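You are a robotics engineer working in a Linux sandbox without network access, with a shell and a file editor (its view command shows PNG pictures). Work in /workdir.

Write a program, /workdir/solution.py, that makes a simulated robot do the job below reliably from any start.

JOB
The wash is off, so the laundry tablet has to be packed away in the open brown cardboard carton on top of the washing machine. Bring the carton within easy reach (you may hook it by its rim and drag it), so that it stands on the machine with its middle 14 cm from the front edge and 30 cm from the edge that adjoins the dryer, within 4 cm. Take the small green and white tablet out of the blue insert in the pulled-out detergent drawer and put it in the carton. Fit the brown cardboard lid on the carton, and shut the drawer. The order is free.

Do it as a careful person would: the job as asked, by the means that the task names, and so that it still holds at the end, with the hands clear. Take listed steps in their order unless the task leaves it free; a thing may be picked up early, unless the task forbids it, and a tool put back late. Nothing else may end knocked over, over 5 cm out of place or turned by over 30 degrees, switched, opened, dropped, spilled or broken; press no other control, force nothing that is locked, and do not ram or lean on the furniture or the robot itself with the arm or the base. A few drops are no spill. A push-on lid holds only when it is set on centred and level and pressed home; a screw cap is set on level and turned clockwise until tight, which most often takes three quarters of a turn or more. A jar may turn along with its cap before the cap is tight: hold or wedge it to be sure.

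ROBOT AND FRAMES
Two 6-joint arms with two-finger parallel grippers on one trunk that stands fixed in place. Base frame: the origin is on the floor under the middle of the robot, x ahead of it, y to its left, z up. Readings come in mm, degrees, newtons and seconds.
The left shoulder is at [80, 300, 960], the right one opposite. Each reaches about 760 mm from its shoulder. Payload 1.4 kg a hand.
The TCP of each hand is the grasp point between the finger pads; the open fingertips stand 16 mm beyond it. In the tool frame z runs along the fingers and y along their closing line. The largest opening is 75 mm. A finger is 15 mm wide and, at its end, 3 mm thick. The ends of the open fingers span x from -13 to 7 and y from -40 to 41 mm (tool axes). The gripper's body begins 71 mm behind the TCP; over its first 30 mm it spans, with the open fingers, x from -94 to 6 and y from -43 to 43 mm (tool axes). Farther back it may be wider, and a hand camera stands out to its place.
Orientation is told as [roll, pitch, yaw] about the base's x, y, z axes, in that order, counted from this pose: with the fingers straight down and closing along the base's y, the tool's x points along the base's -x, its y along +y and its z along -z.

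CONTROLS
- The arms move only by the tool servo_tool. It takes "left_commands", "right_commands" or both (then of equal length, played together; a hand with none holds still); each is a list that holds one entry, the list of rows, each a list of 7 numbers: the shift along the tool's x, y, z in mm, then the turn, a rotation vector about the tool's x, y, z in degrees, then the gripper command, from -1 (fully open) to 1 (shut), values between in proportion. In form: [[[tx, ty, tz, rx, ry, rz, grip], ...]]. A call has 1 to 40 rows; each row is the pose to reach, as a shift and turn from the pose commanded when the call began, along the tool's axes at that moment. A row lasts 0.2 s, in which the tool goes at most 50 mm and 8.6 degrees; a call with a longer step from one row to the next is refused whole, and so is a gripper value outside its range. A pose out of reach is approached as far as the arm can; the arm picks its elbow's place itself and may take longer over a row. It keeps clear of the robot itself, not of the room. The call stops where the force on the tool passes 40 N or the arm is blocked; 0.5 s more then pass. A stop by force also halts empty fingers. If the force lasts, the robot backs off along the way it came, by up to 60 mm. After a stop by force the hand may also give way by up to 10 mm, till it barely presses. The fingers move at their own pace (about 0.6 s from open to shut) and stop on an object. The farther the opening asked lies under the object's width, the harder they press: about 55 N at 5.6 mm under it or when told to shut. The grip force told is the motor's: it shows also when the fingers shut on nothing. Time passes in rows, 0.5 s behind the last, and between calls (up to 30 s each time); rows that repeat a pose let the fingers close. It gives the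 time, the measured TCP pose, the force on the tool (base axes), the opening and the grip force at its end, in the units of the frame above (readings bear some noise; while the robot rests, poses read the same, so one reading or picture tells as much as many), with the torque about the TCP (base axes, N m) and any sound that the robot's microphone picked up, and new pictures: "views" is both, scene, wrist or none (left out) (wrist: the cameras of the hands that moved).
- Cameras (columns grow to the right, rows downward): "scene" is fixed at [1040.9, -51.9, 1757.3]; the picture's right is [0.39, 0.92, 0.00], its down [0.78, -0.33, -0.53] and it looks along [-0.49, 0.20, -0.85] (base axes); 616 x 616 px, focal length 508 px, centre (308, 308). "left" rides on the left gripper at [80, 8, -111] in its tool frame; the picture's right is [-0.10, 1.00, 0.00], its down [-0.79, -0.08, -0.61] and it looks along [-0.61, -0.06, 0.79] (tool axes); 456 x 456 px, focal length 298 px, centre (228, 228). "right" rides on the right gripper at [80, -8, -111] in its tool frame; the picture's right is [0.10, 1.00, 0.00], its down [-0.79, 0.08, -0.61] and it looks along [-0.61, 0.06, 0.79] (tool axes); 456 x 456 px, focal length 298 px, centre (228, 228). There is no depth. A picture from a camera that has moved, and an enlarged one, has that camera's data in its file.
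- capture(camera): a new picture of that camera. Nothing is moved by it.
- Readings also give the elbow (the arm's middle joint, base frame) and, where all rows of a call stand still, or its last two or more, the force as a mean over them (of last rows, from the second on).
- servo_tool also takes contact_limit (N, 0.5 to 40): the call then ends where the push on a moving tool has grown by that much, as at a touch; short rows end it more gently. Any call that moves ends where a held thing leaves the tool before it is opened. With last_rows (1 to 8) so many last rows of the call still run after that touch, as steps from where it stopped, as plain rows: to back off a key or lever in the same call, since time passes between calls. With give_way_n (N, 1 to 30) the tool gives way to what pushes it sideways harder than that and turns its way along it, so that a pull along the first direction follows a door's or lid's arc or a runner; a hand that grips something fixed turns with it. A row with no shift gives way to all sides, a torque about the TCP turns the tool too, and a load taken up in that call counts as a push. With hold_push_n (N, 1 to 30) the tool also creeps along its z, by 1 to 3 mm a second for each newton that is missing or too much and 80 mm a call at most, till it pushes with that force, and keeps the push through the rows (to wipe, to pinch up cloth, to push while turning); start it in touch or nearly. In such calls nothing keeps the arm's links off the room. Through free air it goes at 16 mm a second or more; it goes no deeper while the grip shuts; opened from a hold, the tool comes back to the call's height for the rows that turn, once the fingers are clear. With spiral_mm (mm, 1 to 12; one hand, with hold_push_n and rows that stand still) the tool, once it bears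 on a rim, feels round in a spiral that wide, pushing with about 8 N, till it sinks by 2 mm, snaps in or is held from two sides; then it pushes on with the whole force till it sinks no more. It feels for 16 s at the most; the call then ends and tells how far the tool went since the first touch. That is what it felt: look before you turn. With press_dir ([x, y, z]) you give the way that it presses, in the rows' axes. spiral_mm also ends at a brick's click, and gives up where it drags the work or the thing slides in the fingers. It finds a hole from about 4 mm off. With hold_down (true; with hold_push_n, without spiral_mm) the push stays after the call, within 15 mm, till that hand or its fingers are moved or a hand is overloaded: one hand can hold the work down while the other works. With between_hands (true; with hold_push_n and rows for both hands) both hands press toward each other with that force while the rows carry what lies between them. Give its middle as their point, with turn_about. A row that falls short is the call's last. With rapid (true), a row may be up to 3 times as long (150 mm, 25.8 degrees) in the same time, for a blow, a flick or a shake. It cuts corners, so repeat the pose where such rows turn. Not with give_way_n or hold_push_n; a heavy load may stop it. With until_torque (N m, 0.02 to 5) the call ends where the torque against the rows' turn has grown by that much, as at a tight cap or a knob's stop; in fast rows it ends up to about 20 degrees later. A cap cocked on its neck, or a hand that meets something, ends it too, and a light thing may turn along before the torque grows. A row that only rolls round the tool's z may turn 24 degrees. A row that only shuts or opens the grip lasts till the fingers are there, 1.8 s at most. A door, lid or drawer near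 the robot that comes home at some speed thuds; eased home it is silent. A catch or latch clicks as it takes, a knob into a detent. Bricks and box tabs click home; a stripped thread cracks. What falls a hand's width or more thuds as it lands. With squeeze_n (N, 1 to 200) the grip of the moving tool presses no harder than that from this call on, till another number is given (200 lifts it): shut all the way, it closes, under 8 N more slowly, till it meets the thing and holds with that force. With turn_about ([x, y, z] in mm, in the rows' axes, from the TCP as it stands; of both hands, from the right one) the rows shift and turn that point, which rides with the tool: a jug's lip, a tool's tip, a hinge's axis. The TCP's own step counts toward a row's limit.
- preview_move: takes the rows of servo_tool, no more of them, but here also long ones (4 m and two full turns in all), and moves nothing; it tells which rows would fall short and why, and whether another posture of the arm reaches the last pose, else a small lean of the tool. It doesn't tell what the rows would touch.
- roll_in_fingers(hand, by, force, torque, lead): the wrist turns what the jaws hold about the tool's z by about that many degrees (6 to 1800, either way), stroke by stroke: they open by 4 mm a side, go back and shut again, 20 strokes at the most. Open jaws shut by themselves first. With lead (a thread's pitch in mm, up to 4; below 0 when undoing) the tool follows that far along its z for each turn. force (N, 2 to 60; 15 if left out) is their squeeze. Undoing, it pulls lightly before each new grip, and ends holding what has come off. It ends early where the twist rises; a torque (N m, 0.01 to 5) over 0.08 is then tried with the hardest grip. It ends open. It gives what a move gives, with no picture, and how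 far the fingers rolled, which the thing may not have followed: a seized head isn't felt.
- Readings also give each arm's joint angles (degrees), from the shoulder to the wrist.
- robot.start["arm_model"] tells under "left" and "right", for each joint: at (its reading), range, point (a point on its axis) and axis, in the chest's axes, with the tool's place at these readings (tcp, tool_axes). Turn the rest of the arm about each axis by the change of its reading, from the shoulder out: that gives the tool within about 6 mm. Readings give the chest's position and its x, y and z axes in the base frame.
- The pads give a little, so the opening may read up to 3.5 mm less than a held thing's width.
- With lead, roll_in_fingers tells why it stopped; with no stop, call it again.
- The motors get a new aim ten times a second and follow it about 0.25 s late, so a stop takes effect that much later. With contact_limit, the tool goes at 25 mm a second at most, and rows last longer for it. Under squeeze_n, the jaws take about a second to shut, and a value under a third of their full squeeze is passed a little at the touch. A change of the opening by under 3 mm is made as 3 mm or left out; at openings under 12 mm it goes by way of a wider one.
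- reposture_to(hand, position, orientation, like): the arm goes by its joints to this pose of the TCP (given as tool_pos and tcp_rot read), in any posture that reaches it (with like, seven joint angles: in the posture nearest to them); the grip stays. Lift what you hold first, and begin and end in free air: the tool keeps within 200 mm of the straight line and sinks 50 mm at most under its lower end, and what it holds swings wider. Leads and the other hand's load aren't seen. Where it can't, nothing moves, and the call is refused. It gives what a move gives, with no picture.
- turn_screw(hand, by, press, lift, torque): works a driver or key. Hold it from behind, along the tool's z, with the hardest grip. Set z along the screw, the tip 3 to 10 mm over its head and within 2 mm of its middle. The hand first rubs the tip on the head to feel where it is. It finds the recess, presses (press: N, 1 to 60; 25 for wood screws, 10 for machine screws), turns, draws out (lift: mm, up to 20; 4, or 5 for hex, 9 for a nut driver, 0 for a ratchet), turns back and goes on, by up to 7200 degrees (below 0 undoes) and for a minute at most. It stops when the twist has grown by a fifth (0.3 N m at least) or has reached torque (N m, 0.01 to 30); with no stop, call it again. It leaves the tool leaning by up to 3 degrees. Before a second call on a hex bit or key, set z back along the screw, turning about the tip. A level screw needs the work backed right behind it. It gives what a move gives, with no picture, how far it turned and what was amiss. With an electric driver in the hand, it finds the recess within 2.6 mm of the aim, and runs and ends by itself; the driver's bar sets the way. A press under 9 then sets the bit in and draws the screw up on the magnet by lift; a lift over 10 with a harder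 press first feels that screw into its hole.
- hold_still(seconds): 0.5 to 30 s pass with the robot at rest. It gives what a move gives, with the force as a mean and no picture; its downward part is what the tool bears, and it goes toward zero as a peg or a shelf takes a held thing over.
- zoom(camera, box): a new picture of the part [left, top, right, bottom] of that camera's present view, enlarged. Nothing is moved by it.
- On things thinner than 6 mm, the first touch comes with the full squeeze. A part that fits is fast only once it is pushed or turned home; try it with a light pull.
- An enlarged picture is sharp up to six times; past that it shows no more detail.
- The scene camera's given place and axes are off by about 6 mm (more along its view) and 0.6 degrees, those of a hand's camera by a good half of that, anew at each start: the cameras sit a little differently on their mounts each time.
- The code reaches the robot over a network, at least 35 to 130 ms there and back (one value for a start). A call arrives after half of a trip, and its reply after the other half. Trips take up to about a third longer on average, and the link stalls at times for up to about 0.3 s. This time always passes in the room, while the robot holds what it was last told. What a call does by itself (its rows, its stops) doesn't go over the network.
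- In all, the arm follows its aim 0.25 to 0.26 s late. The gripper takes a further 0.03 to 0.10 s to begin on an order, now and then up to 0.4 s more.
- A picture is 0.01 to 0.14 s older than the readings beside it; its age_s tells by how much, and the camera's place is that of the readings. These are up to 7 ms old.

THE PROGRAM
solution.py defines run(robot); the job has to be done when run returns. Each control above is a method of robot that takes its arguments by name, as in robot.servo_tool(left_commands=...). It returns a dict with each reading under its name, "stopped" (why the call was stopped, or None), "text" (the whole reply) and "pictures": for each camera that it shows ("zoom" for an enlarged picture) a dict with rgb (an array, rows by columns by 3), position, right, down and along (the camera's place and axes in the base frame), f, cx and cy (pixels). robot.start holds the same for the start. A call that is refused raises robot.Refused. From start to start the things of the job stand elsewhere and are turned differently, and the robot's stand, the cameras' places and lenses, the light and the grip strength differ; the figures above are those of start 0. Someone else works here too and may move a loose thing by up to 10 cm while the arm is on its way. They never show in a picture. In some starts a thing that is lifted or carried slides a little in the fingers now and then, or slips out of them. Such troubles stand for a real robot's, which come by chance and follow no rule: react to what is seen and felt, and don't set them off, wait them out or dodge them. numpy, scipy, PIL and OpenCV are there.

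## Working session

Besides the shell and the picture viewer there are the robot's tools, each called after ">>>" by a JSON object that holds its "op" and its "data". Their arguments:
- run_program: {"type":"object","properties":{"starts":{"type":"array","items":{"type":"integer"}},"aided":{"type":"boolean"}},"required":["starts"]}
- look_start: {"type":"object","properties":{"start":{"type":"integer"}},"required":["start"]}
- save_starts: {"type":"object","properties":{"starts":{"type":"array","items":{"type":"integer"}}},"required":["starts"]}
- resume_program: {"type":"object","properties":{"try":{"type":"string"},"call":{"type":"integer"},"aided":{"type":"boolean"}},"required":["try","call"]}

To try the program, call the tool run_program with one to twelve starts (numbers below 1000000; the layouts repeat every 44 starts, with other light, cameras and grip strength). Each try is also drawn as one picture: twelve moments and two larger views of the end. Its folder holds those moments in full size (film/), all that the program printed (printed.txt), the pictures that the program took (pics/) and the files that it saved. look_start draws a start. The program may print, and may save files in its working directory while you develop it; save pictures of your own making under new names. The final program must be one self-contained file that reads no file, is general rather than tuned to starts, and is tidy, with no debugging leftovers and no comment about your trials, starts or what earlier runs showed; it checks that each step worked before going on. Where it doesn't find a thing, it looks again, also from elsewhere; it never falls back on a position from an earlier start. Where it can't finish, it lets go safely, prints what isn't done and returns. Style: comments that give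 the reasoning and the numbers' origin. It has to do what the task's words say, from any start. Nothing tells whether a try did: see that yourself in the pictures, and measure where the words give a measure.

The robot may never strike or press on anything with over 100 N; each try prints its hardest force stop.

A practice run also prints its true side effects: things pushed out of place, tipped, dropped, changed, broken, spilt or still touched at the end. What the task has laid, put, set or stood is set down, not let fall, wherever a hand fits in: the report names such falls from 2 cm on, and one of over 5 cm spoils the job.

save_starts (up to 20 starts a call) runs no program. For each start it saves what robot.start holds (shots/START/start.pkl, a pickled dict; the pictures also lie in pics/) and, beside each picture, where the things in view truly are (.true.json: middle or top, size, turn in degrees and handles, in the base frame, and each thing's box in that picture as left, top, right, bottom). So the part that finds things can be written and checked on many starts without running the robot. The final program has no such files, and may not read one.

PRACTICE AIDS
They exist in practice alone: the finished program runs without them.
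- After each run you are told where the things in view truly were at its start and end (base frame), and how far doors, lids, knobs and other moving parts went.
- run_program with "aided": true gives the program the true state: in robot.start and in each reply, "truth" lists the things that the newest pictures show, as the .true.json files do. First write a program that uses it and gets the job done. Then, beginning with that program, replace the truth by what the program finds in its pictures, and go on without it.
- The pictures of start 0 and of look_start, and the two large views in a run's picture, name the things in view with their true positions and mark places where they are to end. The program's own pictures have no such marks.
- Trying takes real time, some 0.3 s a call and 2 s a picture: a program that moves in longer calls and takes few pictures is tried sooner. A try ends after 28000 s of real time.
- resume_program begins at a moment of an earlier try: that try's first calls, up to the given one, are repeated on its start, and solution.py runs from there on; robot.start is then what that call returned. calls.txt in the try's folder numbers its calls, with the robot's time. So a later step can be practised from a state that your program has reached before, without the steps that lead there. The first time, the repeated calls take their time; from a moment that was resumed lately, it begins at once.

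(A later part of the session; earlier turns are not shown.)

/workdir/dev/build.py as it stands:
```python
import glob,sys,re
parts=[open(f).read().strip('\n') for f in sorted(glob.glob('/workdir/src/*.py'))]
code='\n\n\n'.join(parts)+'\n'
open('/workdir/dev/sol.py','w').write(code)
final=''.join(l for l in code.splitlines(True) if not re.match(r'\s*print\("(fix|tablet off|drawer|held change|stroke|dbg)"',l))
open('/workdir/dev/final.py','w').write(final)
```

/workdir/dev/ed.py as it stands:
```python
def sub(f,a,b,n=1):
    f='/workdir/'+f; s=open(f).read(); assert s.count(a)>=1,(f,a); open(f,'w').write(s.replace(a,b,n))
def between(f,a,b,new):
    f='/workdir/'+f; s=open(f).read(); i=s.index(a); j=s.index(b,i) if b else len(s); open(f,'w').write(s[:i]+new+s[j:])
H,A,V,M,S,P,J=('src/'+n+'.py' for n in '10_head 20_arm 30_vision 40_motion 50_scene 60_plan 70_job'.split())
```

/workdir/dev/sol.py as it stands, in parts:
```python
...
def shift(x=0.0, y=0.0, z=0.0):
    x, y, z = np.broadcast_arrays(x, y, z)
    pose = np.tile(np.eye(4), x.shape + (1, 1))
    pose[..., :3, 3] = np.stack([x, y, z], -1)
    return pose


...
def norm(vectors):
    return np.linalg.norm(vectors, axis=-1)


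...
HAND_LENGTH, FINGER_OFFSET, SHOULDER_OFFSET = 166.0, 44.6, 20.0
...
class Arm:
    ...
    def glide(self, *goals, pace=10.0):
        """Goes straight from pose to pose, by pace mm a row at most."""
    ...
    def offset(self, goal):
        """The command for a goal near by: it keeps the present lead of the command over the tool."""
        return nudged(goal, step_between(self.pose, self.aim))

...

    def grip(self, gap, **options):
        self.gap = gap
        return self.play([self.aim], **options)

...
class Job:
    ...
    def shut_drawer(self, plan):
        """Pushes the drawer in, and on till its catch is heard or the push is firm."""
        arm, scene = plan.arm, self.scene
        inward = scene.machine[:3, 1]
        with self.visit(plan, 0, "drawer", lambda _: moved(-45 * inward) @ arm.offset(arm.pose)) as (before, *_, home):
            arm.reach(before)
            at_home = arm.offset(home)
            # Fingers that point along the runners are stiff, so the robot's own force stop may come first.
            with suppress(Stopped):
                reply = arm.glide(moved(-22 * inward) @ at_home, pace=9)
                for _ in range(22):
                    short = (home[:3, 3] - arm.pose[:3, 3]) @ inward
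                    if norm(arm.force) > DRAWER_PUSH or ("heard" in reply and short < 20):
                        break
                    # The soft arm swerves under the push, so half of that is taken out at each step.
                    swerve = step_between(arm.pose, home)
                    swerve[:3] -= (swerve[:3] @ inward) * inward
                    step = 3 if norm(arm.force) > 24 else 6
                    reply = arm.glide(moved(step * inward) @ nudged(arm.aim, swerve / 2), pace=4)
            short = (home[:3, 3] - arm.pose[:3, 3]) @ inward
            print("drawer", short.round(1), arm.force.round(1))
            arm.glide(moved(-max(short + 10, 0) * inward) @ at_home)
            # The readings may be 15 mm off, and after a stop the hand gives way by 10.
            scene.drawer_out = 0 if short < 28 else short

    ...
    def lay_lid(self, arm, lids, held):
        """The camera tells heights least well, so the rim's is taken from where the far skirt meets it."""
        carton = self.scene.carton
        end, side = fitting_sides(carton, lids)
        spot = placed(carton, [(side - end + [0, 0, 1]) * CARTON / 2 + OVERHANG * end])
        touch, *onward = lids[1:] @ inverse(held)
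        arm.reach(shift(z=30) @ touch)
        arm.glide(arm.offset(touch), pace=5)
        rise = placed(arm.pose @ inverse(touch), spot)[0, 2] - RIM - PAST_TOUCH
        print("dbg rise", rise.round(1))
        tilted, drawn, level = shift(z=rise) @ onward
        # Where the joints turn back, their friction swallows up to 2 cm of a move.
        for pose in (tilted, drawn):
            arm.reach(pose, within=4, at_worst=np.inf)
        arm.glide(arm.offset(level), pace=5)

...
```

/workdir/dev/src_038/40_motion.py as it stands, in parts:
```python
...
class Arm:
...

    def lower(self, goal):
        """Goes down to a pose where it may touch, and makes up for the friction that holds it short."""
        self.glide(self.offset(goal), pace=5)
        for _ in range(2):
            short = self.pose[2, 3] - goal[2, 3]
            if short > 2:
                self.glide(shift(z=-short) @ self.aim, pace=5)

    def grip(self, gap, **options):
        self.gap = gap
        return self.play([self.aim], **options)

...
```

View /workdir/dev/m.png

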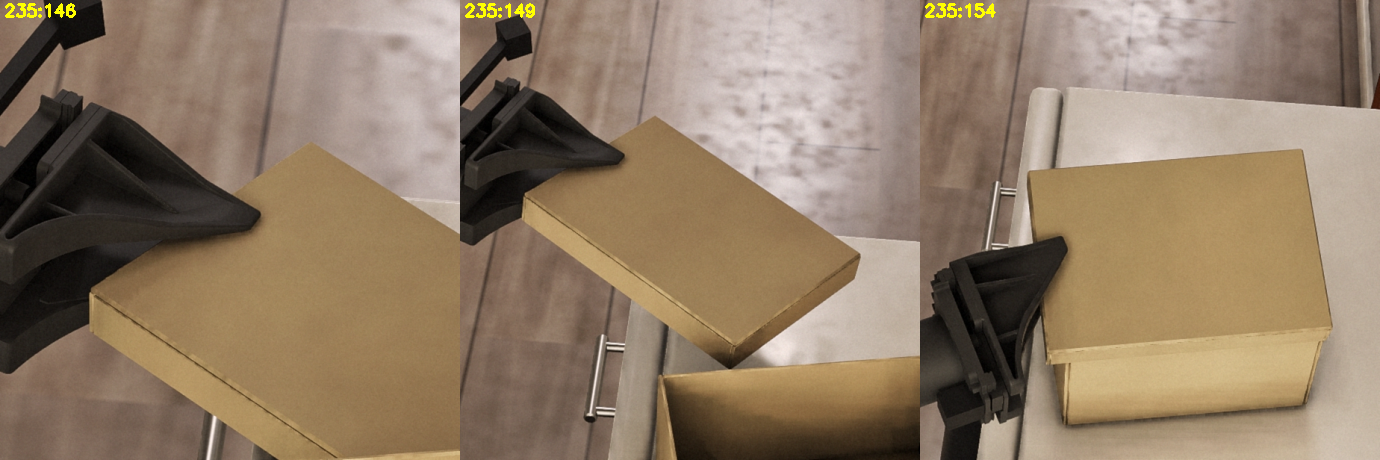

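```bash
cd /workdir/dev; cat > e1.py <<'EOF'
from ed import *
sub(M,'''    def grip(self, gap''','''    def lower(self, goal):
        """Goes down to a pose where it may touch.  A light touch bends the wrist but doesn't hold it
        up; so if that stays short, it is by the joints' friction, which is made up for."""
        self.glide(self.offset(goal), pace=5)
        for _ in range(3):
            short = ((self.pose - goal) @ [0, 0, -HAND_LENGTH, 1])[2]
            if short < 4:
                break
            self.glide(shift(z=-min(short, 12)) @ self.aim, pace=5)

    def grip(self, gap''')
sub(J,'arm.glide(arm.offset(touch), pace=5)','arm.lower(touch)')
sub(J,'arm.glide(arm.offset(level), pace=5)','arm.lower(level)')
EOF
python3 e1.py; python3 build.py; for s in 229 234 235 238 236; do echo $s; grep "shut_drawer.glide" ../runs/042_start$s/trace.txt | head -14 | sed 's/shut_drawer.glide.play//; s/stopped in.*/STOP/' | cut -c1-130 | awk '{$8="";$9="";$10="";print}'; done; grep -h "dbg rise" ../runs/04[12]*/notes.txt | awk '{printf "%s ", $3}'
```

```text
229
71 r x20 t101.2 [498.9, 90.7, 802.5]    F[-5.5, -4.5, 3.9] gap 0.0 45.1 drawer ([504.0, 158.0, 763.0], None, No
72 r x2 t102.2 [499.7, 96.5, 802.6]    F[-4.2, -5.0, 2.5] gap 0.0 44.9 drawer ([504.0, 164.0, 763.0], None, Non
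73 r x2 t103.2 [500.3, 102.6, 802.4]    F[-3.8, -5.0, 3.2] gap 0.0 45.0 drawer ([504.0, 170.0, 763.0], None, No
74 r x2 t104.1 [500.4, 108.9, 802.4]    F[-4.4, -5.3, 3.5] gap 0.0 44.4 drawer ([504.0, 176.0, 763.0], None, No
75 r x2 t105.3 [501.1, 114.7, 802.8]    F[1.7, 0.7, -1.0] gap 0.0 44.7 drawer ([504.0, 182.0, 763.0], None, Non
76 r x2 t106.2 [501.5, 116.3, 802.1]    F[-5.9, -9.3, 3.1] gap 0.0 44.6 drawer ([504.0, 183.0, 763.0], None, No
77 r x2 t107.2 [501.6, 117.5, 801.8]    F[-9.1, -11.8, 6.0] gap 0.0 45.3 drawer ([504.0, 184.0, 763.0], None, N
78 r x2 t108.2 [502.3, 119.0, 801.7]    F[-10.2, -15.4, 7.0] gap 0.0 44.8 drawer ([504.0, 185.0, 763.0], None,
79 r x2 t109.2 [503.5, 121.0, 800.9]    F[-8.0, -15.7, 6.7] gap 0.0 45.3 drawer ([504.0, 187.0, 763.0], None, N
80 r x2 t110.1 [503.6, 121.7, 800.5]    F[-13.3, -21.4, 9.5] gap 0.0 44.7
81 r x1 t110.9 [503.5, 122.1, 800.6]    F[-10.4, -21.2, 8.3] gap 0.0 44.9
82 r x1 t111.7 [503.7, 122.3, 800.4]    F[-12.6, -25.0, 11.1] gap 0.0 44.4
83 r x1 t112.5 [503.6, 122.6, 800.7]    F[-11.4, -24.8, 10.6] gap 0.0 44.7
84 r x1 t113.2 [503.4, 123.1, 800.5]    F[-11.8, -26.9, 10.4] gap 0.0 43.7
234
83 l x20 t115.3 [619.5, 13.4, 796.0]    F[-6.8, 4.2, 3.4] gap 0.0 38.9 drawer ([674.0, -43.0, 763.0], None, No
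84 l x2 t116.3 [622.9, 9.2, 796.0]    F[-8.9, 4.7, 5.3] gap 0.0 39.4 drawer ([678.0, -47.0, 763.0], None, None
85 l x2 t117.3 [627.0, 4.9, 796.2]    F[-6.0, 3.6, 3.4] gap 0.0 38.7 drawer ([682.0, -51.0, 763.0], None, Non
86 l x2 t118.3 [632.0, -0.1, 796.1]    F[-9.0, 5.0, 5.6] gap 0.0 39.0 drawer ([687.0, -56.0, 763.0], None, No
87 l x2 t119.2 [636.5, -4.2, 796.0]    F[-6.6, 3.8, 3.3] gap 0.0 38.8 drawer ([691.0, -60.0, 763.0], None, Non
88 l x2 t120.2 [639.0, -6.8, 795.8]    F[-14.2, 8.4, 6.4] gap 0.0 38.3 drawer ([693.0, -62.0, 763.0], None, N
89 l x2 t121.2 [640.9, -8.5, 795.7]    F[-17.5, 11.2, 8.2] gap 0.0 39.0 drawer ([695.0, -64.0, 763.0], None,
90 l x2 t122.3 [638.7, -9.1, 795.8]    F[2.3, 0.1, -0.3] gap 0.0 0.0 STOP
91 l x2 t123.3 [631.3, 3.1, 783.2]    F[6.8, -1.3, -4.2] gap 0.0 0.2 ['stops so far: 1, the hardest at 40 N']
235
71 l x20 t101.9 [617.0, 10.7, 828.3]    F[-6.9, 4.1, 3.5] gap 0.0 42.1 drawer ([675.0, -44.0, 763.0], None, N
72 l x3 t103.1 [623.0, 6.0, 825.6]    F[-7.9, 4.0, 4.8] gap 0.0 42.6 drawer ([680.0, -50.0, 763.0], None, Non
73 l x3 t104.3 [628.4, 2.0, 821.3]    F[-7.6, 3.7, 4.0] gap 0.0 42.8 drawer ([685.0, -54.0, 763.0], None, Non
74 l x2 t105.4 [633.0, -1.7, 816.8]    F[-9.7, 4.3, 4.5] gap 0.0 42.6 drawer ([689.0, -58.0, 763.0], None, No
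75 l x2 t106.4 [635.3, -5.4, 812.5]    F[-6.5, 3.7, 3.8] gap 0.0 43.2 drawer ([692.0, -61.0, 763.0], None, No
76 l x2 t107.5 [637.0, -6.8, 812.0]    F[-13.6, 7.5, 5.9] gap 0.0 42.7 drawer ([693.0, -62.0, 763.0], None, N
77 l x2 t108.5 [637.7, -7.8, 812.0]    F[-16.1, 10.4, 6.3] gap 0.0 42.8 drawer ([693.0, -63.0, 763.0], None,
78 l x2 t109.5 [639.4, -9.6, 811.8]    F[-17.3, 11.6, 6.9] gap 0.0 42.4 drawer ([695.0, -64.0, 763.0], None,
79 l x2 t110.5 [639.6, -10.1, 811.3]    F[-23.7, 18.0, 11.2] gap 0.0 42.1
80 l x2 t111.5 [639.8, -10.9, 811.7]    F[-12.1, 15.7, 8.8] gap 0.0 42.4
81 l x2 t112.7 [632.9, -14.3, 810.0]    F[-0.1, 0.5, 0.4] gap 0.0 0.1 STOP
82 l x3 t113.9 [633.7, 0.7, 810.6]    F[7.3, -2.5, -3.2] gap 0.0 0.1 ['stops so far: 1, the hardest at 40 N']
238
67 r x20 t100.3 [389.8, 186.2, 826.5]    F[-4.4, -6.5, 4.4] gap 0.0 40.2 drawer ([404.0, 256.0, 763.0], None, N
68 r x2 t101.4 [391.7, 192.6, 824.1]    F[-3.0, -5.1, 4.2] gap 0.0 40.4 drawer ([404.0, 262.0, 763.0], None, No
69 r x2 t102.4 [392.7, 198.7, 821.9]    F[-3.2, -5.4, 3.9] gap 0.0 40.0 drawer ([404.0, 268.0, 763.0], None, No
70 r x2 t103.5 [393.0, 204.3, 820.4]    F[-3.3, -6.3, 4.2] gap 0.0 40.2 drawer ([404.0, 273.0, 763.0], None, No
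71 r x2 t104.5 [393.0, 209.6, 818.8]    F[-2.0, -5.3, 3.9] gap 0.0 40.0 drawer ([404.0, 279.0, 763.0], None, No
72 r x2 t105.5 [392.8, 214.2, 818.2]    F[-4.2, -9.0, 5.3] gap 0.0 39.6 drawer ([404.0, 283.0, 763.0], None, No
73 r x2 t106.6 [392.8, 215.6, 818.3]    F[-5.3, -12.2, 6.6] gap 0.0 40.0 drawer ([404.0, 284.0, 763.0], None, N
74 r x2 t107.6 [393.2, 217.2, 818.0]    F[-7.9, -16.4, 8.2] gap 0.0 40.6 drawer ([404.0, 285.0, 763.0], None, N
75 r x2 t108.7 [392.5, 219.8, 817.8]    F[-5.6, -18.8, 9.2] gap 0.0 40.2 drawer ([404.0, 287.0, 763.0], None, N
76 r x2 t109.7 [392.4, 220.4, 817.9]    F[-8.5, -26.7, 11.9] gap 0.0 40.2
77 r x1 t110.8 [392.3, 217.3, 817.8]    F[0.3, -1.4, -0.5] gap 0.2 0.4 STOP
78 r x2 t111.9 [389.1, 210.6, 812.2]    F[3.3, 3.5, -3.8] gap 0.0 0.0 ['stops so far: 1, the hardest at 40 N']
236
72 r x20 t103.4 [450.9, -60.0, 800.1]    F[-1.8, -2.4, 0.0] gap 0.0 36.2 drawer ([454.0, 11.0, 763.0], None, N
73 r x2 t104.3 [451.0, -54.7, 800.8]    F[-2.2, -3.1, -0.1] gap 0.0 37.2 drawer ([454.0, 16.0, 763.0], None, N
74 r x2 t105.3 [451.4, -49.3, 802.1]    F[-1.9, -2.0, 0.0] gap 0.0 36.6 drawer ([454.0, 22.0, 763.0], None, No
75 r x2 t106.3 [453.3, -43.6, 805.8]    F[-0.2, -2.6, -1.1] gap 0.0 37.1 drawer ([454.0, 27.0, 763.0], None, N
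76 r x2 t107.2 [453.5, -38.8, 806.9]    F[-3.2, -3.4, -0.2] gap 0.0 37.0 drawer ([454.0, 32.0, 763.0], None, N
77 r x2 t108.2 [453.4, -37.3, 807.1]    F[-5.2, -6.5, 0.6] gap 0.0 36.2 drawer ([454.0, 33.0, 763.0], None, No
78 r x2 t109.2 [453.1, -36.4, 807.0]    F[-5.6, -8.1, 2.1] gap 0.0 36.7 insert ([456.0, 54.0, 766.0], 0.0, 0)
79 r x2 t110.1 [453.0, -35.4, 807.2]    F[-7.2, -10.8, 3.9] gap 0.0 37.3 drawer ([454.0, 34.0, 763.0], None, N
80 r x2 t111.1 [453.0, -34.6, 807.3]    F[-9.9, -13.5, 3.7] gap 0.0 37.0 insert ([456.0, 55.0, 766.0], 0.0, 0)
81 r x2 t112.1 [452.8, -33.9, 807.1]    F[-8.0, -15.6, 4.9] gap 0.0 36.8 drawer ([454.0, 35.0, 763.0], None, N
82 r x2 t113.1 [452.8, -31.3, 807.5]    F[-12.2, -18.4, 7.5] gap 0.0 37.3 ['heard: thud'] drawer ([454.0, 37.0,
83 r x5 t114.6 [450.4, -38.5, 801.5]    F[2.7, 1.4, -1.9] gap 0.0 36.6
1.4 0.3 -6.5 0.8 -0.9 -2.4 2.6 -0.3 -3.6 -7.4 -4.8 -3.6 2.9 -0.2 -1.9 -5.0 0.5 -2.0 -1.8 11.0 14.5 -0.0 0.6 -1.5 
```

```bash
cd /workdir/dev; cat > e1.py <<'EOF'
from ed import *
sub(J,'step = 3 if norm(arm.force) > 24 else 6','step = np.interp(norm(arm.force), (12, 28), (6, 2))')
sub(J,'for _ in range(22):','for _ in range(30):')
EOF
python3 e1.py; python3 build.py
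```

```text
(no output)
```

>>> {"op": "run_program", "data": {"starts": [235,234,239,240,242,243,244,245,246,269,278,279], "aided": true}}

```text
start 235: the program ran to its end; ended at 290 s after 200 calls; force stops 0; side effects: none; picture: runs/043_start235/film.png
truly, at the start (base frame, mm): keepsake box middle [588.0, -461.0, 898.0], turned 132.0 degrees; washing machine top top [686.0, -318.0, 850.0], turned 135.0 degrees; laundry tablet middle [593.0, 38.0, 754.0], turned 135.0 degrees; keepsake box lid middle [718.0, -112.0, 862.0], turned 103.0 degrees; washing machine detergent drawer middle [575.0, 56.0, 763.0], slid to 170.0 (shut 0.0, open 170.0); tumble dryer programme dial middle [170.0, -464.0, 779.0], turned to 0.0 degrees (shut 0.0, open 210.0); laundry soap bar middle [403.0, -346.0, 864.0], turned 135.0 degrees; detergent insert middle [593.0, 38.0, 766.0], turned -135.0 degrees; tumble dryer door middle [74.0, -550.0, 510.0], turned to 0.0 degrees (shut 0.0, open 125.0); washing machine cord middle [648.0, -703.0, 777.0]
truly, at the end (base frame, mm): keepsake box middle [638.0, -253.0, 898.0], turned 131.0 degrees; keepsake box lid middle [639.0, -253.0, 936.0], turned 131.0 degrees; washing machine detergent drawer middle [695.0, -64.0, 763.0], slid to 0.0 (shut 0.0, open 170.0); laundry soap bar middle [403.0, -346.0, 864.0], turned 135.0 degrees
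truly, parts that move: washing machine detergent drawer slides from 0 (shut) to 170 (open) mm: 170 at the start, -0 to 170 on the way, 0 at the end; tumble dryer programme dial turns from 0 (shut) to 210 (open) degrees: 0 at the start, 0 to 0 on the way, 0 at the end; tumble dryer door turns from 0 (shut) to 125 (open) degrees: 0 at the start, 0 to 0 on the way, 0 at the end; washing machine programme dial turns from 0 (shut) to 300 (open) degrees: 0 at the start, 0 to 0 on the way, 0 at the end; washing machine door turns from 0 (shut) to 125 (open) degrees: 0 at the start, 0 to 0 on the way, 0 at the end; washing machine start key slides from 0 (shut) to 2 (open) mm: -0 at the start, -0 to -0 on the way, -0 at the end; washing machine power key slides from 0 (shut) to 2 (open) mm: -0 at the start, -0 to -0 on the way, -0 at the end
slide12 pack30 shut57 slide82 drag104 put121 nudge168 press184 end200 <Done.>

start 234: the program crashed; ended at 103 s after 77 calls; force stops 0; side effects: none; picture: runs/043_start234/film.png
truly, at the start (base frame, mm): keepsake box middle [615.0, -346.0, 898.0], turned -158.0 degrees; washing machine top top [686.0, -318.0, 850.0], turned 135.0 degrees; laundry tablet middle [593.0, 38.0, 754.0], turned 135.0 degrees; keepsake box lid middle [741.0, -141.0, 862.0], turned 161.0 degrees; washing machine detergent drawer middle [575.0, 56.0, 763.0], slid to 170.0 (shut 0.0, open 170.0); laundry soap bar middle [400.0, -343.0, 864.0], turned 135.0 degrees; washing machine power key middle [350.0, -325.0, 775.0], slid to -0.0 (shut 0.0, open 2.0); washing machine start key middle [389.0, -286.0, 775.0], slid to -0.0 (shut 0.0, open 2.0); detergent insert middle [593.0, 38.0, 766.0], turned -135.0 degrees
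truly, at the end (base frame, mm): keepsake box middle [615.0, -346.0, 898.0], turned -158.0 degrees; washing machine top top [686.0, -318.0, 850.0], turned 135.0 degrees; laundry tablet middle [593.0, 38.0, 754.0], turned 135.0 degrees; keepsake box lid middle [728.0, -71.0, 862.0], turned 158.0 degrees; washing machine detergent drawer middle [575.0, 56.0, 763.0], slid to 170.0 (shut 0.0, open 170.0); detergent insert middle [593.0, 38.0, 766.0], turned -135.0 degrees; washing machine door middle [512.0, -141.0, 510.0], turned to 0.0 degrees (shut 0.0, open 125.0); laundry soap bar middle [400.0, -343.0, 864.0], turned 135.0 degrees
truly, parts that move: washing machine detergent drawer slides from 0 (shut) to 170 (open) mm: 170 at the start, 170 to 170 on the way, 170 at the end; washing machine power key slides from 0 (shut) to 2 (open) mm: -0 at the start, -0 to -0 on the way, -0 at the end; washing machine start key slides from 0 (shut) to 2 (open) mm: -0 at the start, -0 to -0 on the way, -0 at the end; washing machine door turns from 0 (shut) to 125 (open) degrees: 0 at the start, 0 to 0 on the way, 0 at the end; washing machine programme dial turns from 0 (shut) to 300 (open) degrees: 0 at the start, 0 to 0 on the way, 0 at the end
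slide12 <the finger has slipped on the lid> slide28 <the lid has been moved> slide36 slide54 pack73
Traceback (most recent call last):
  File "/workdir/dev/wrap.py", line 67, in run
    try: job.work()
         ~~~~~~~~^^
  File "/workdir/dev/sol.py", line 2314, in work
    if setbacks == MOST_SETBACKS or not self.advance():
                                        ~~~~~~~~~~~~^^
  File "/workdir/dev/sol.py", line 2307, in advance
    action(*arguments)
    ~~~~~~^^^^^^^^^^^^
  File "/workdir/dev/sol.py", line 2156, in pack_tablet
    above, near, on = self.approach_tablet(plan, width + play)
                      ~~~~~~~~~~~~~~~~~~~~^^^^^^^^^^^^^^^^^^^^
  File "/workdir/dev/sol.py", line 2183, in approach_tablet
    whole = scene.sight_tablet(view, 0.72)
  File "/workdir/dev/sol.py", line 1212, in sight_tablet
    fits = [fit_tablet(view, patch, floor) for patch in blobs(green > 0.17) for floor, holds in surfaces
            ~~~~~~~~~~^^^^^^^^^^^^^^^^^^^^
  File "/workdir/dev/sol.py", line 580, in fit_tablet
    mask = cv2.GaussianBlur(mask, (0, 0), 1.5 * cell)       # else all that fits inside would do alike
cv2.error: OpenCV(4.12.0) /io/opencv/modules/imgproc/src/smooth.dispatch.cpp:293: error: (-215:Assertion failed) ksize.width > 0 && ksize.width % 2 == 1 && ksize.height > 0 && ksize.height % 2 == 1 in function 'createGaussianKernels'

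start 239: the program ran to its end; ended at 276 s after 201 calls; force stops 0; side effects: none; picture: runs/043_start239/film.png
truly, at the start (base frame, mm): keepsake box middle [669.0, 567.0, 898.0], turned 147.0 degrees; washing machine top top [590.0, 460.0, 850.0], turned -90.0 degrees; laundry tablet middle [404.0, 142.0, 754.0], turned -90.0 degrees; keepsake box lid middle [375.0, 565.0, 862.0], turned -73.0 degrees; washing machine detergent drawer middle [404.0, 117.0, 763.0], slid to 170.0 (shut 0.0, open 170.0)
truly, at the end (base frame, mm): keepsake box middle [587.0, 381.0, 898.0], turned 89.0 degrees; keepsake box lid middle [586.0, 382.0, 936.0], turned -91.0 degrees; washing machine detergent drawer middle [404.0, 287.0, 763.0], slid to 0.0 (shut 0.0, open 170.0); folded t-shirt middle [375.0, -802.0, 1221.0], turned -179.0 degrees; folded t-shirt middle [384.0, -806.0, 1165.0], turned 179.0 degrees; folded t-shirt middle [374.0, -804.0, 1109.0], turned 179.0 degrees; folded t-shirt middle [381.0, -808.0, 1193.0], turned 179.0 degrees; folded t-shirt middle [382.0, -814.0, 1137.0], turned -180.0 degrees; folded t-shirt middle [383.0, -805.0, 1081.0], turned 180.0 degrees
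truly, parts that move: washing machine detergent drawer slides from 0 (shut) to 170 (open) mm: 170 at the start, -0 to 170 on the way, 0 at the end; washing machine programme dial turns from 0 (shut) to 300 (open) degrees: 0 at the start, 0 to 0 on the way, 0 at the end; washing machine start key slides from 0 (shut) to 2 (open) mm: -0 at the start, -0 to -0 on the way, -0 at the end; washing machine power key slides from 0 (shut) to 2 (open) mm: -0 at the start, -0 to -0 on the way, -0 at the end; washing machine door turns from 0 (shut) to 125 (open) degrees: 0 at the start, 0 to 0 on the way, 0 at the end
drag12 pack36 shut64 drag84 slide104 put127 nudge168 press185 end201 <Done.>

start 240: the program ran to its end; ended at 310 s after 236 calls; force stops 0; side effects: none; picture: runs/043_start240/film.png
truly, at the start (base frame, mm): keepsake box middle [741.0, 379.0, 898.0], turned 8.0 degrees; washing machine top top [590.0, 360.0, 850.0], turned -90.0 degrees; laundry tablet middle [404.0, 42.0, 754.0], turned -90.0 degrees; keepsake box lid middle [453.0, 229.0, 862.0], turned 100.0 degrees; washing machine detergent drawer middle [404.0, 17.0, 763.0], slid to 170.0 (shut 0.0, open 170.0); detergent insert middle [404.0, 42.0, 766.0], turned 0.0 degrees; washing machine programme dial middle [582.0, 119.0, 779.0], turned to 0.0 degrees (shut 0.0, open 300.0)
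truly, at the end (base frame, mm): keepsake box middle [595.0, 263.0, 898.0], turned 26.0 degrees; keepsake box lid middle [596.0, 262.0, 936.0], turned 26.0 degrees; washing machine detergent drawer middle [404.0, 187.0, 763.0], slid to -0.0 (shut 0.0, open 170.0)
truly, parts that move: washing machine detergent drawer slides from 0 (shut) to 170 (open) mm: 170 at the start, -0 to 170 on the way, -0 at the end; washing machine programme dial turns from 0 (shut) to 300 (open) degrees: 0 at the start, 0 to 0 on the way, 0 at the end; washing machine start key slides from 0 (shut) to 2 (open) mm: -0 at the start, -0 to -0 on the way, -0 at the end; washing machine power key slides from 0 (shut) to 2 (open) mm: -0 at the start, -0 to -0 on the way, -0 at the end; washing machine door turns from 0 (shut) to 125 (open) degrees: 0 at the start, 0 to 0 on the way, 0 at the end
drag12 pack32 shut60 slide101 drag121 put143 nudge187 nudge205 press221 end236 <Done.>

start 242: the program ran to its end; ended at 295 s after 213 calls; force stops 1, the hardest at 40 N; side effects: none; picture: runs/043_start242/film.png
truly, at the start (base frame, mm): keepsake box middle [627.0, 595.0, 898.0], turned 35.0 degrees; washing machine top top [590.0, 460.0, 850.0], turned -90.0 degrees; laundry tablet middle [404.0, 142.0, 754.0], turned -90.0 degrees; keepsake box lid middle [381.0, 530.0, 862.0], turned -86.0 degrees; washing machine detergent drawer middle [404.0, 117.0, 763.0], slid to 170.0 (shut 0.0, open 170.0)
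truly, at the end (base frame, mm): keepsake box middle [580.0, 385.0, 898.0], turned 82.0 degrees; keepsake box lid middle [582.0, 387.0, 936.0], turned -98.0 degrees; washing machine detergent drawer middle [404.0, 287.0, 763.0], slid to 0.0 (shut 0.0, open 170.0); folded t-shirt middle [375.0, -802.0, 1221.0], turned -179.0 degrees; folded t-shirt middle [384.0, -806.0, 1165.0], turned 179.0 degrees; folded t-shirt middle [381.0, -808.0, 1193.0], turned 179.0 degrees; folded t-shirt middle [374.0, -804.0, 1109.0], turned 179.0 degrees; folded t-shirt middle [382.0, -814.0, 1137.0], turned -180.0 degrees; folded t-shirt middle [383.0, -805.0, 1081.0], turned 180.0 degrees
truly, parts that move: washing machine detergent drawer slides from 0 (shut) to 170 (open) mm: 170 at the start, -0 to 170 on the way, 0 at the end; washing machine programme dial turns from 0 (shut) to 300 (open) degrees: 0 at the start, 0 to 0 on the way, 0 at the end; washing machine door turns from 0 (shut) to 125 (open) degrees: 0 at the start, 0 to 0 on the way, 0 at the end; washing machine start key slides from 0 (shut) to 2 (open) mm: -0 at the start, -0 to -0 on the way, -0 at the end
drag12 pack31 shut61 drag84 slide105 drag125 put149 nudge182 press199 end213 <Done.>

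start 243: the program ran to its end; ended at 301 s after 210 calls; force stops 0; side effects: none; picture: runs/043_start243/film.png
truly, at the start (base frame, mm): keepsake box middle [712.0, 526.0, 898.0], turned -88.0 degrees; washing machine top top [590.0, 360.0, 850.0], turned -90.0 degrees; laundry tablet middle [404.0, 42.0, 754.0], turned -90.0 degrees; keepsake box lid middle [387.0, 458.0, 862.0], turned -135.0 degrees; washing machine detergent drawer middle [404.0, 17.0, 763.0], slid to 170.0 (shut 0.0, open 170.0); washing machine programme dial middle [582.0, 119.0, 779.0], turned to 0.0 degrees (shut 0.0, open 300.0); detergent insert middle [404.0, 42.0, 766.0], turned 0.0 degrees; laundry soap bar middle [810.0, 310.0, 864.0], turned -90.0 degrees; washing machine start key middle [777.0, 127.0, 775.0], slid to -0.0 (shut 0.0, open 2.0)
truly, at the end (base frame, mm): keepsake box middle [590.0, 273.0, 898.0], turned -44.0 degrees; washing machine top top [590.0, 360.0, 850.0], turned -90.0 degrees; keepsake box lid middle [591.0, 274.0, 936.0], turned 137.0 degrees; washing machine detergent drawer middle [404.0, 187.0, 763.0], slid to -0.0 (shut 0.0, open 170.0)
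truly, parts that move: washing machine detergent drawer slides from 0 (shut) to 170 (open) mm: 170 at the start, -0 to 170 on the way, -0 at the end; washing machine programme dial turns from 0 (shut) to 300 (open) degrees: 0 at the start, 0 to 0 on the way, 0 at the end; washing machine start key slides from 0 (shut) to 2 (open) mm: -0 at the start, -0 to -0 on the way, -0 at the end; washing machine power key slides from 0 (shut) to 2 (open) mm: -0 at the start, -0 to -0 on the way, -0 at the end; washing machine door turns from 0 (shut) to 125 (open) degrees: 0 at the start, 0 to 0 on the way, 0 at the end
drag12 pack33 shut63 slide100 drag119 put146 nudge179 press195 end210 <Done.>

start 244: the program ran to its end; ended at 418 s after 284 calls; force stops 0; side effects: none; picture: runs/043_start244/film.png
truly, at the start (base frame, mm): keepsake box middle [717.0, 380.0, 898.0], turned 148.0 degrees; washing machine top top [640.0, 310.0, 850.0], turned -90.0 degrees; laundry tablet middle [454.0, -8.0, 754.0], turned -90.0 degrees; keepsake box lid middle [410.0, 389.0, 862.0], turned -90.0 degrees; washing machine detergent drawer middle [454.0, -33.0, 763.0], slid to 170.0 (shut 0.0, open 170.0); detergent insert middle [454.0, -8.0, 766.0], turned 0.0 degrees; washing machine programme dial middle [632.0, 69.0, 779.0], turned to 0.0 degrees (shut 0.0, open 300.0)
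truly, at the end (base frame, mm): keepsake box middle [645.0, 241.0, 898.0], turned 90.0 degrees; keepsake box lid middle [644.0, 242.0, 936.0], turned -90.0 degrees; washing machine detergent drawer middle [454.0, 137.0, 763.0], slid to -0.0 (shut 0.0, open 170.0)
truly, parts that move: washing machine detergent drawer slides from 0 (shut) to 170 (open) mm: 170 at the start, -0 to 170 on the way, -0 at the end; washing machine programme dial turns from 0 (shut) to 300 (open) degrees: 0 at the start, 0 to 0 on the way, 0 at the end; washing machine start key slides from 0 (shut) to 2 (open) mm: -0 at the start, -0 to -0 on the way, -0 at the end; washing machine power key slides from 0 (shut) to 2 (open) mm: -0 at the start, -0 to -0 on the way, -0 at the end; washing machine door turns from 0 (shut) to 125 (open) degrees: 0 at the start, 0 to 0 on the way, 0 at the end
drag12 pack35 <something holds the hand back> pack48 <the tablet isn't where it was> pack57 <the tablet isn't where it was> pack68 <the tablet isn't where it was> pack77 <the tablet isn't where it was> pack86 <something holds the hand back> pack105 shut132 slide161 drag181 put205 nudge251 press267 end284 <Done.>

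start 245: the program ran to its end; ended at 300 s after 219 calls; force stops 0; side effects: none; picture: runs/043_start245/film.png
truly, at the start (base frame, mm): keepsake box middle [690.0, 427.0, 898.0], turned 37.0 degrees; washing machine top top [640.0, 310.0, 850.0], turned -90.0 degrees; laundry tablet middle [454.0, -8.0, 754.0], turned -90.0 degrees; keepsake box lid middle [440.0, 264.0, 862.0], turned -166.0 degrees; washing machine detergent drawer middle [454.0, -33.0, 763.0], slid to 170.0 (shut 0.0, open 170.0); detergent insert middle [454.0, -8.0, 766.0], turned 0.0 degrees; washing machine programme dial middle [632.0, 69.0, 779.0], turned to 0.0 degrees (shut 0.0, open 300.0)
truly, at the end (base frame, mm): keepsake box middle [630.0, 237.0, 898.0], turned 8.0 degrees; washing machine top top [640.0, 310.0, 850.0], turned -90.0 degrees; keepsake box lid middle [630.0, 238.0, 936.0], turned -172.0 degrees; washing machine detergent drawer middle [454.0, 137.0, 763.0], slid to -0.0 (shut 0.0, open 170.0)
truly, parts that move: washing machine detergent drawer slides from 0 (shut) to 170 (open) mm: 170 at the start, -0 to 170 on the way, -0 at the end; washing machine programme dial turns from 0 (shut) to 300 (open) degrees: 0 at the start, 0 to 0 on the way, 0 at the end; washing machine door turns from 0 (shut) to 125 (open) degrees: 0 at the start, 0 to 0 on the way, 0 at the end; washing machine start key slides from 0 (shut) to 2 (open) mm: -0 at the start, -0 to -0 on the way, -0 at the end; washing machine power key slides from 0 (shut) to 2 (open) mm: -0 at the start, -0 to -0 on the way, -0 at the end
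drag12 pack37 shut61 slide97 drag122 put146 nudge189 press206 end219 <Done.>

start 246: the program ran to its end; ended at 300 s after 217 calls; force stops 0; side effects: none; picture: runs/043_start246/film.png
truly, at the start (base frame, mm): keepsake box middle [755.0, 302.0, 898.0], turned 177.0 degrees; washing machine top top [740.0, 210.0, 850.0], turned -90.0 degrees; laundry tablet middle [554.0, -108.0, 754.0], turned -90.0 degrees; keepsake box lid middle [531.0, 361.0, 862.0], turned 71.0 degrees; washing machine detergent drawer middle [554.0, -133.0, 763.0], slid to 170.0 (shut 0.0, open 170.0); detergent insert middle [554.0, -108.0, 766.0], turned 0.0 degrees; washing machine programme dial middle [732.0, -31.0, 779.0], turned to 0.0 degrees (shut 0.0, open 300.0)
truly, at the end (base frame, mm): keepsake box middle [740.0, 117.0, 898.0], turned -166.0 degrees; washing machine top top [740.0, 210.0, 850.0], turned -90.0 degrees; keepsake box lid middle [740.0, 117.0, 936.0], turned 14.0 degrees; washing machine detergent drawer middle [554.0, 37.0, 763.0], slid to 0.0 (shut 0.0, open 170.0)
truly, parts that move: washing machine detergent drawer slides from 0 (shut) to 170 (open) mm: 170 at the start, -0 to 170 on the way, 0 at the end; washing machine programme dial turns from 0 (shut) to 300 (open) degrees: 0 at the start, 0 to 0 on the way, 0 at the end; washing machine drum turns from 0 (shut) to 360 (open) degrees: 0 at the start, 0 to 0 on the way, 0 at the end; washing machine door turns from 0 (shut) to 125 (open) degrees: 0 at the start, 0 to 0 on the way, 0 at the end; washing machine start key slides from 0 (shut) to 2 (open) mm: -0 at the start, -0 to -0 on the way, -0 at the end; washing machine power key slides from 0 (shut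) to 2 (open) mm: -0 at the start, -0 to -0 on the way, -0 at the end
drag12 pack32 shut64 slide108 drag127 put150 nudge185 press201 end217 <Done.>

start 269: the program ran to its end; ended at 501 s after 322 calls; force stops 0; side effects: none; picture: runs/043_start269/film.png
truly, at the start (base frame, mm): keepsake box middle [740.0, -496.0, 898.0], turned -141.0 degrees; washing machine top top [686.0, -318.0, 850.0], turned 135.0 degrees; laundry tablet middle [593.0, 38.0, 754.0], turned 135.0 degrees; keepsake box lid middle [874.0, -246.0, 862.0], turned 175.0 degrees; washing machine detergent drawer middle [575.0, 56.0, 763.0], slid to 170.0 (shut 0.0, open 170.0); laundry soap bar middle [493.0, -436.0, 864.0], turned 135.0 degrees; detergent insert middle [593.0, 38.0, 766.0], turned -135.0 degrees; tumble dryer cord middle [569.0, -769.0, 781.0]; tumble dryer plug middle [583.0, -781.0, 1080.0], turned -135.0 degrees; washing machine cord middle [648.0, -703.0, 777.0]
truly, at the end (base frame, mm): keepsake box middle [619.0, -257.0, 898.0], turned -141.0 degrees; washing machine top top [686.0, -318.0, 850.0], turned 135.0 degrees; laundry tablet middle [656.0, -237.0, 862.0], turned 31.0 degrees; keepsake box lid middle [752.0, -69.0, 862.0], turned 156.0 degrees; washing machine detergent drawer middle [695.0, -64.0, 763.0], slid to 0.0 (shut 0.0, open 170.0); laundry soap bar middle [493.0, -436.0, 864.0], turned 135.0 degrees
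truly, parts that move: washing machine detergent drawer slides from 0 (shut) to 170 (open) mm: 170 at the start, 0 to 170 on the way, 0 at the end; washing machine door turns from 0 (shut) to 125 (open) degrees: 0 at the start, 0 to 0 on the way, 0 at the end; washing machine programme dial turns from 0 (shut) to 300 (open) degrees: 0 at the start, 0 to 0 on the way, 0 at the end
slide12 drag36 pack58 shut89 slide109 <the finger has slipped on the lid> slide123 <the finger has slipped on the lid> slide138 <the finger has slipped on the lid> slide152 <the finger has slipped on the lid> slide168 <the finger has slipped on the lid> slide183 <the finger has slipped on the lid> slide200 <the finger has slipped on the lid> slide215 <the finger has slipped on the lid> slide229 <the finger has slipped on the lid> slide247 <the finger has slipped on the lid> slide264 <the finger has slipped on the lid> slide279 <the finger has slipped on the lid> slide295 <the finger has slipped on the lid> slide310 <the finger has slipped on the lid> <Not done: the lid isn't home>

start 278: the program ran to its end; ended at 326 s after 247 calls; force stops 0; side effects: none; picture: runs/043_start278/film.png
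truly, at the start (base frame, mm): keepsake box middle [615.0, -346.0, 898.0], turned -158.0 degrees; washing machine top top [686.0, -318.0, 850.0], turned 135.0 degrees; laundry tablet middle [593.0, 38.0, 754.0], turned 135.0 degrees; keepsake box lid middle [741.0, -141.0, 862.0], turned 161.0 degrees; washing machine detergent drawer middle [575.0, 56.0, 763.0], slid to 170.0 (shut 0.0, open 170.0); laundry soap bar middle [400.0, -343.0, 864.0], turned 135.0 degrees; washing machine power key middle [350.0, -325.0, 775.0], slid to -0.0 (shut 0.0, open 2.0); washing machine start key middle [389.0, -286.0, 775.0], slid to -0.0 (shut 0.0, open 2.0); washing machine programme dial middle [521.0, -142.0, 779.0], turned to 0.0 degrees (shut 0.0, open 300.0); detergent insert middle [593.0, 38.0, 766.0], turned -135.0 degrees
truly, at the end (base frame, mm): keepsake box middle [615.0, -346.0, 898.0], turned -158.0 degrees; washing machine top top [686.0, -318.0, 850.0], turned 135.0 degrees; laundry tablet middle [593.0, 38.0, 754.0], turned 135.0 degrees; keepsake box lid middle [741.0, -141.0, 862.0], turned 161.0 degrees; washing machine detergent drawer middle [575.0, 56.0, 763.0], slid to 170.0 (shut 0.0, open 170.0); laundry soap bar middle [400.0, -343.0, 864.0], turned 135.0 degrees
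truly, parts that move: washing machine detergent drawer slides from 0 (shut) to 170 (open) mm: 170 at the start, 170 to 170 on the way, 170 at the end; washing machine power key slides from 0 (shut) to 2 (open) mm: -0 at the start, -0 to -0 on the way, -0 at the end; washing machine start key slides from 0 (shut) to 2 (open) mm: -0 at the start, -0 to -0 on the way, -0 at the end; washing machine programme dial turns from 0 (shut) to 300 (open) degrees: 0 at the start, 0 to 0 on the way, 0 at the end; tumble dryer programme dial turns from 0 (shut) to 210 (open) degrees: 0 at the start, 0 to 0 on the way, 0 at the end; washing machine door turns from 0 (shut) to 125 (open) degrees: 0 at the start, 0 to 0 on the way, 0 at the end
slide12 <the finger has slipped on the lid> slide29 <the finger has slipped on the lid> slide45 <the finger has slipped on the lid> slide63 <the finger has slipped on the lid> slide83 <the finger has slipped on the lid> slide99 <the finger has slipped on the lid> slide116 <the finger has slipped on the lid> slide133 <the finger has slipped on the lid> slide149 <the finger has slipped on the lid> slide169 <the finger has slipped on the lid> slide185 <the finger has slipped on the lid> slide201 <the finger has slipped on the lid> slide217 <the finger has slipped on the lid> slide235 <the finger has slipped on the lid> <Not done: the tablet isn't in the carton; the drawer isn't shut; the lid isn't home; the c>

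start 279: the program ran to its end; ended at 300 s after 210 calls; force stops 0; side effects: none; picture: runs/043_start279/film.png
truly, at the start (base frame, mm): keepsake box middle [588.0, -461.0, 898.0], turned 132.0 degrees; washing machine top top [686.0, -318.0, 850.0], turned 135.0 degrees; laundry tablet middle [593.0, 38.0, 754.0], turned 135.0 degrees; keepsake box lid middle [718.0, -112.0, 862.0], turned 103.0 degrees; washing machine detergent drawer middle [575.0, 56.0, 763.0], slid to 170.0 (shut 0.0, open 170.0); tumble dryer programme dial middle [170.0, -464.0, 779.0], turned to 0.0 degrees (shut 0.0, open 210.0); laundry soap bar middle [403.0, -346.0, 864.0], turned 135.0 degrees; detergent insert middle [593.0, 38.0, 766.0], turned -135.0 degrees; tumble dryer cord middle [569.0, -769.0, 781.0]; tumble dryer door middle [74.0, -550.0, 510.0], turned to 0.0 degrees (shut 0.0, open 125.0); tumble dryer plug middle [583.0, -781.0, 1080.0], turned -135.0 degrees; washing machine cord middle [648.0, -703.0, 777.0]
truly, at the end (base frame, mm): keepsake box middle [622.0, -248.0, 898.0], turned 151.0 degrees; keepsake box lid middle [622.0, -247.0, 936.0], turned 151.0 degrees; washing machine detergent drawer middle [695.0, -64.0, 763.0], slid to -0.0 (shut 0.0, open 170.0); laundry soap bar middle [403.0, -346.0, 864.0], turned 135.0 degrees
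truly, parts that move: washing machine detergent drawer slides from 0 (shut) to 170 (open) mm: 170 at the start, -0 to 170 on the way, -0 at the end; tumble dryer programme dial turns from 0 (shut) to 210 (open) degrees: 0 at the start, 0 to 0 on the way, 0 at the end; tumble dryer door turns from 0 (shut) to 125 (open) degrees: 0 at the start, 0 to 0 on the way, 0 at the end; washing machine programme dial turns from 0 (shut) to 300 (open) degrees: 0 at the start, 0 to 0 on the way, 0 at the end; washing machine door turns from 0 (shut) to 125 (open) degrees: 0 at the start, 0 to 0 on the way, 0 at the end; washing machine start key slides from 0 (shut) to 2 (open) mm: -0 at the start, -0 to -0 on the way, -0 at the end; washing machine power key slides from 0 (shut) to 2 (open) mm: -0 at the start, -0 to -0 on the way, -0 at the end
slide12 pack33 shut60 slide88 drag107 put125 nudge164 nudge182 press197 end210 <Done.>
```

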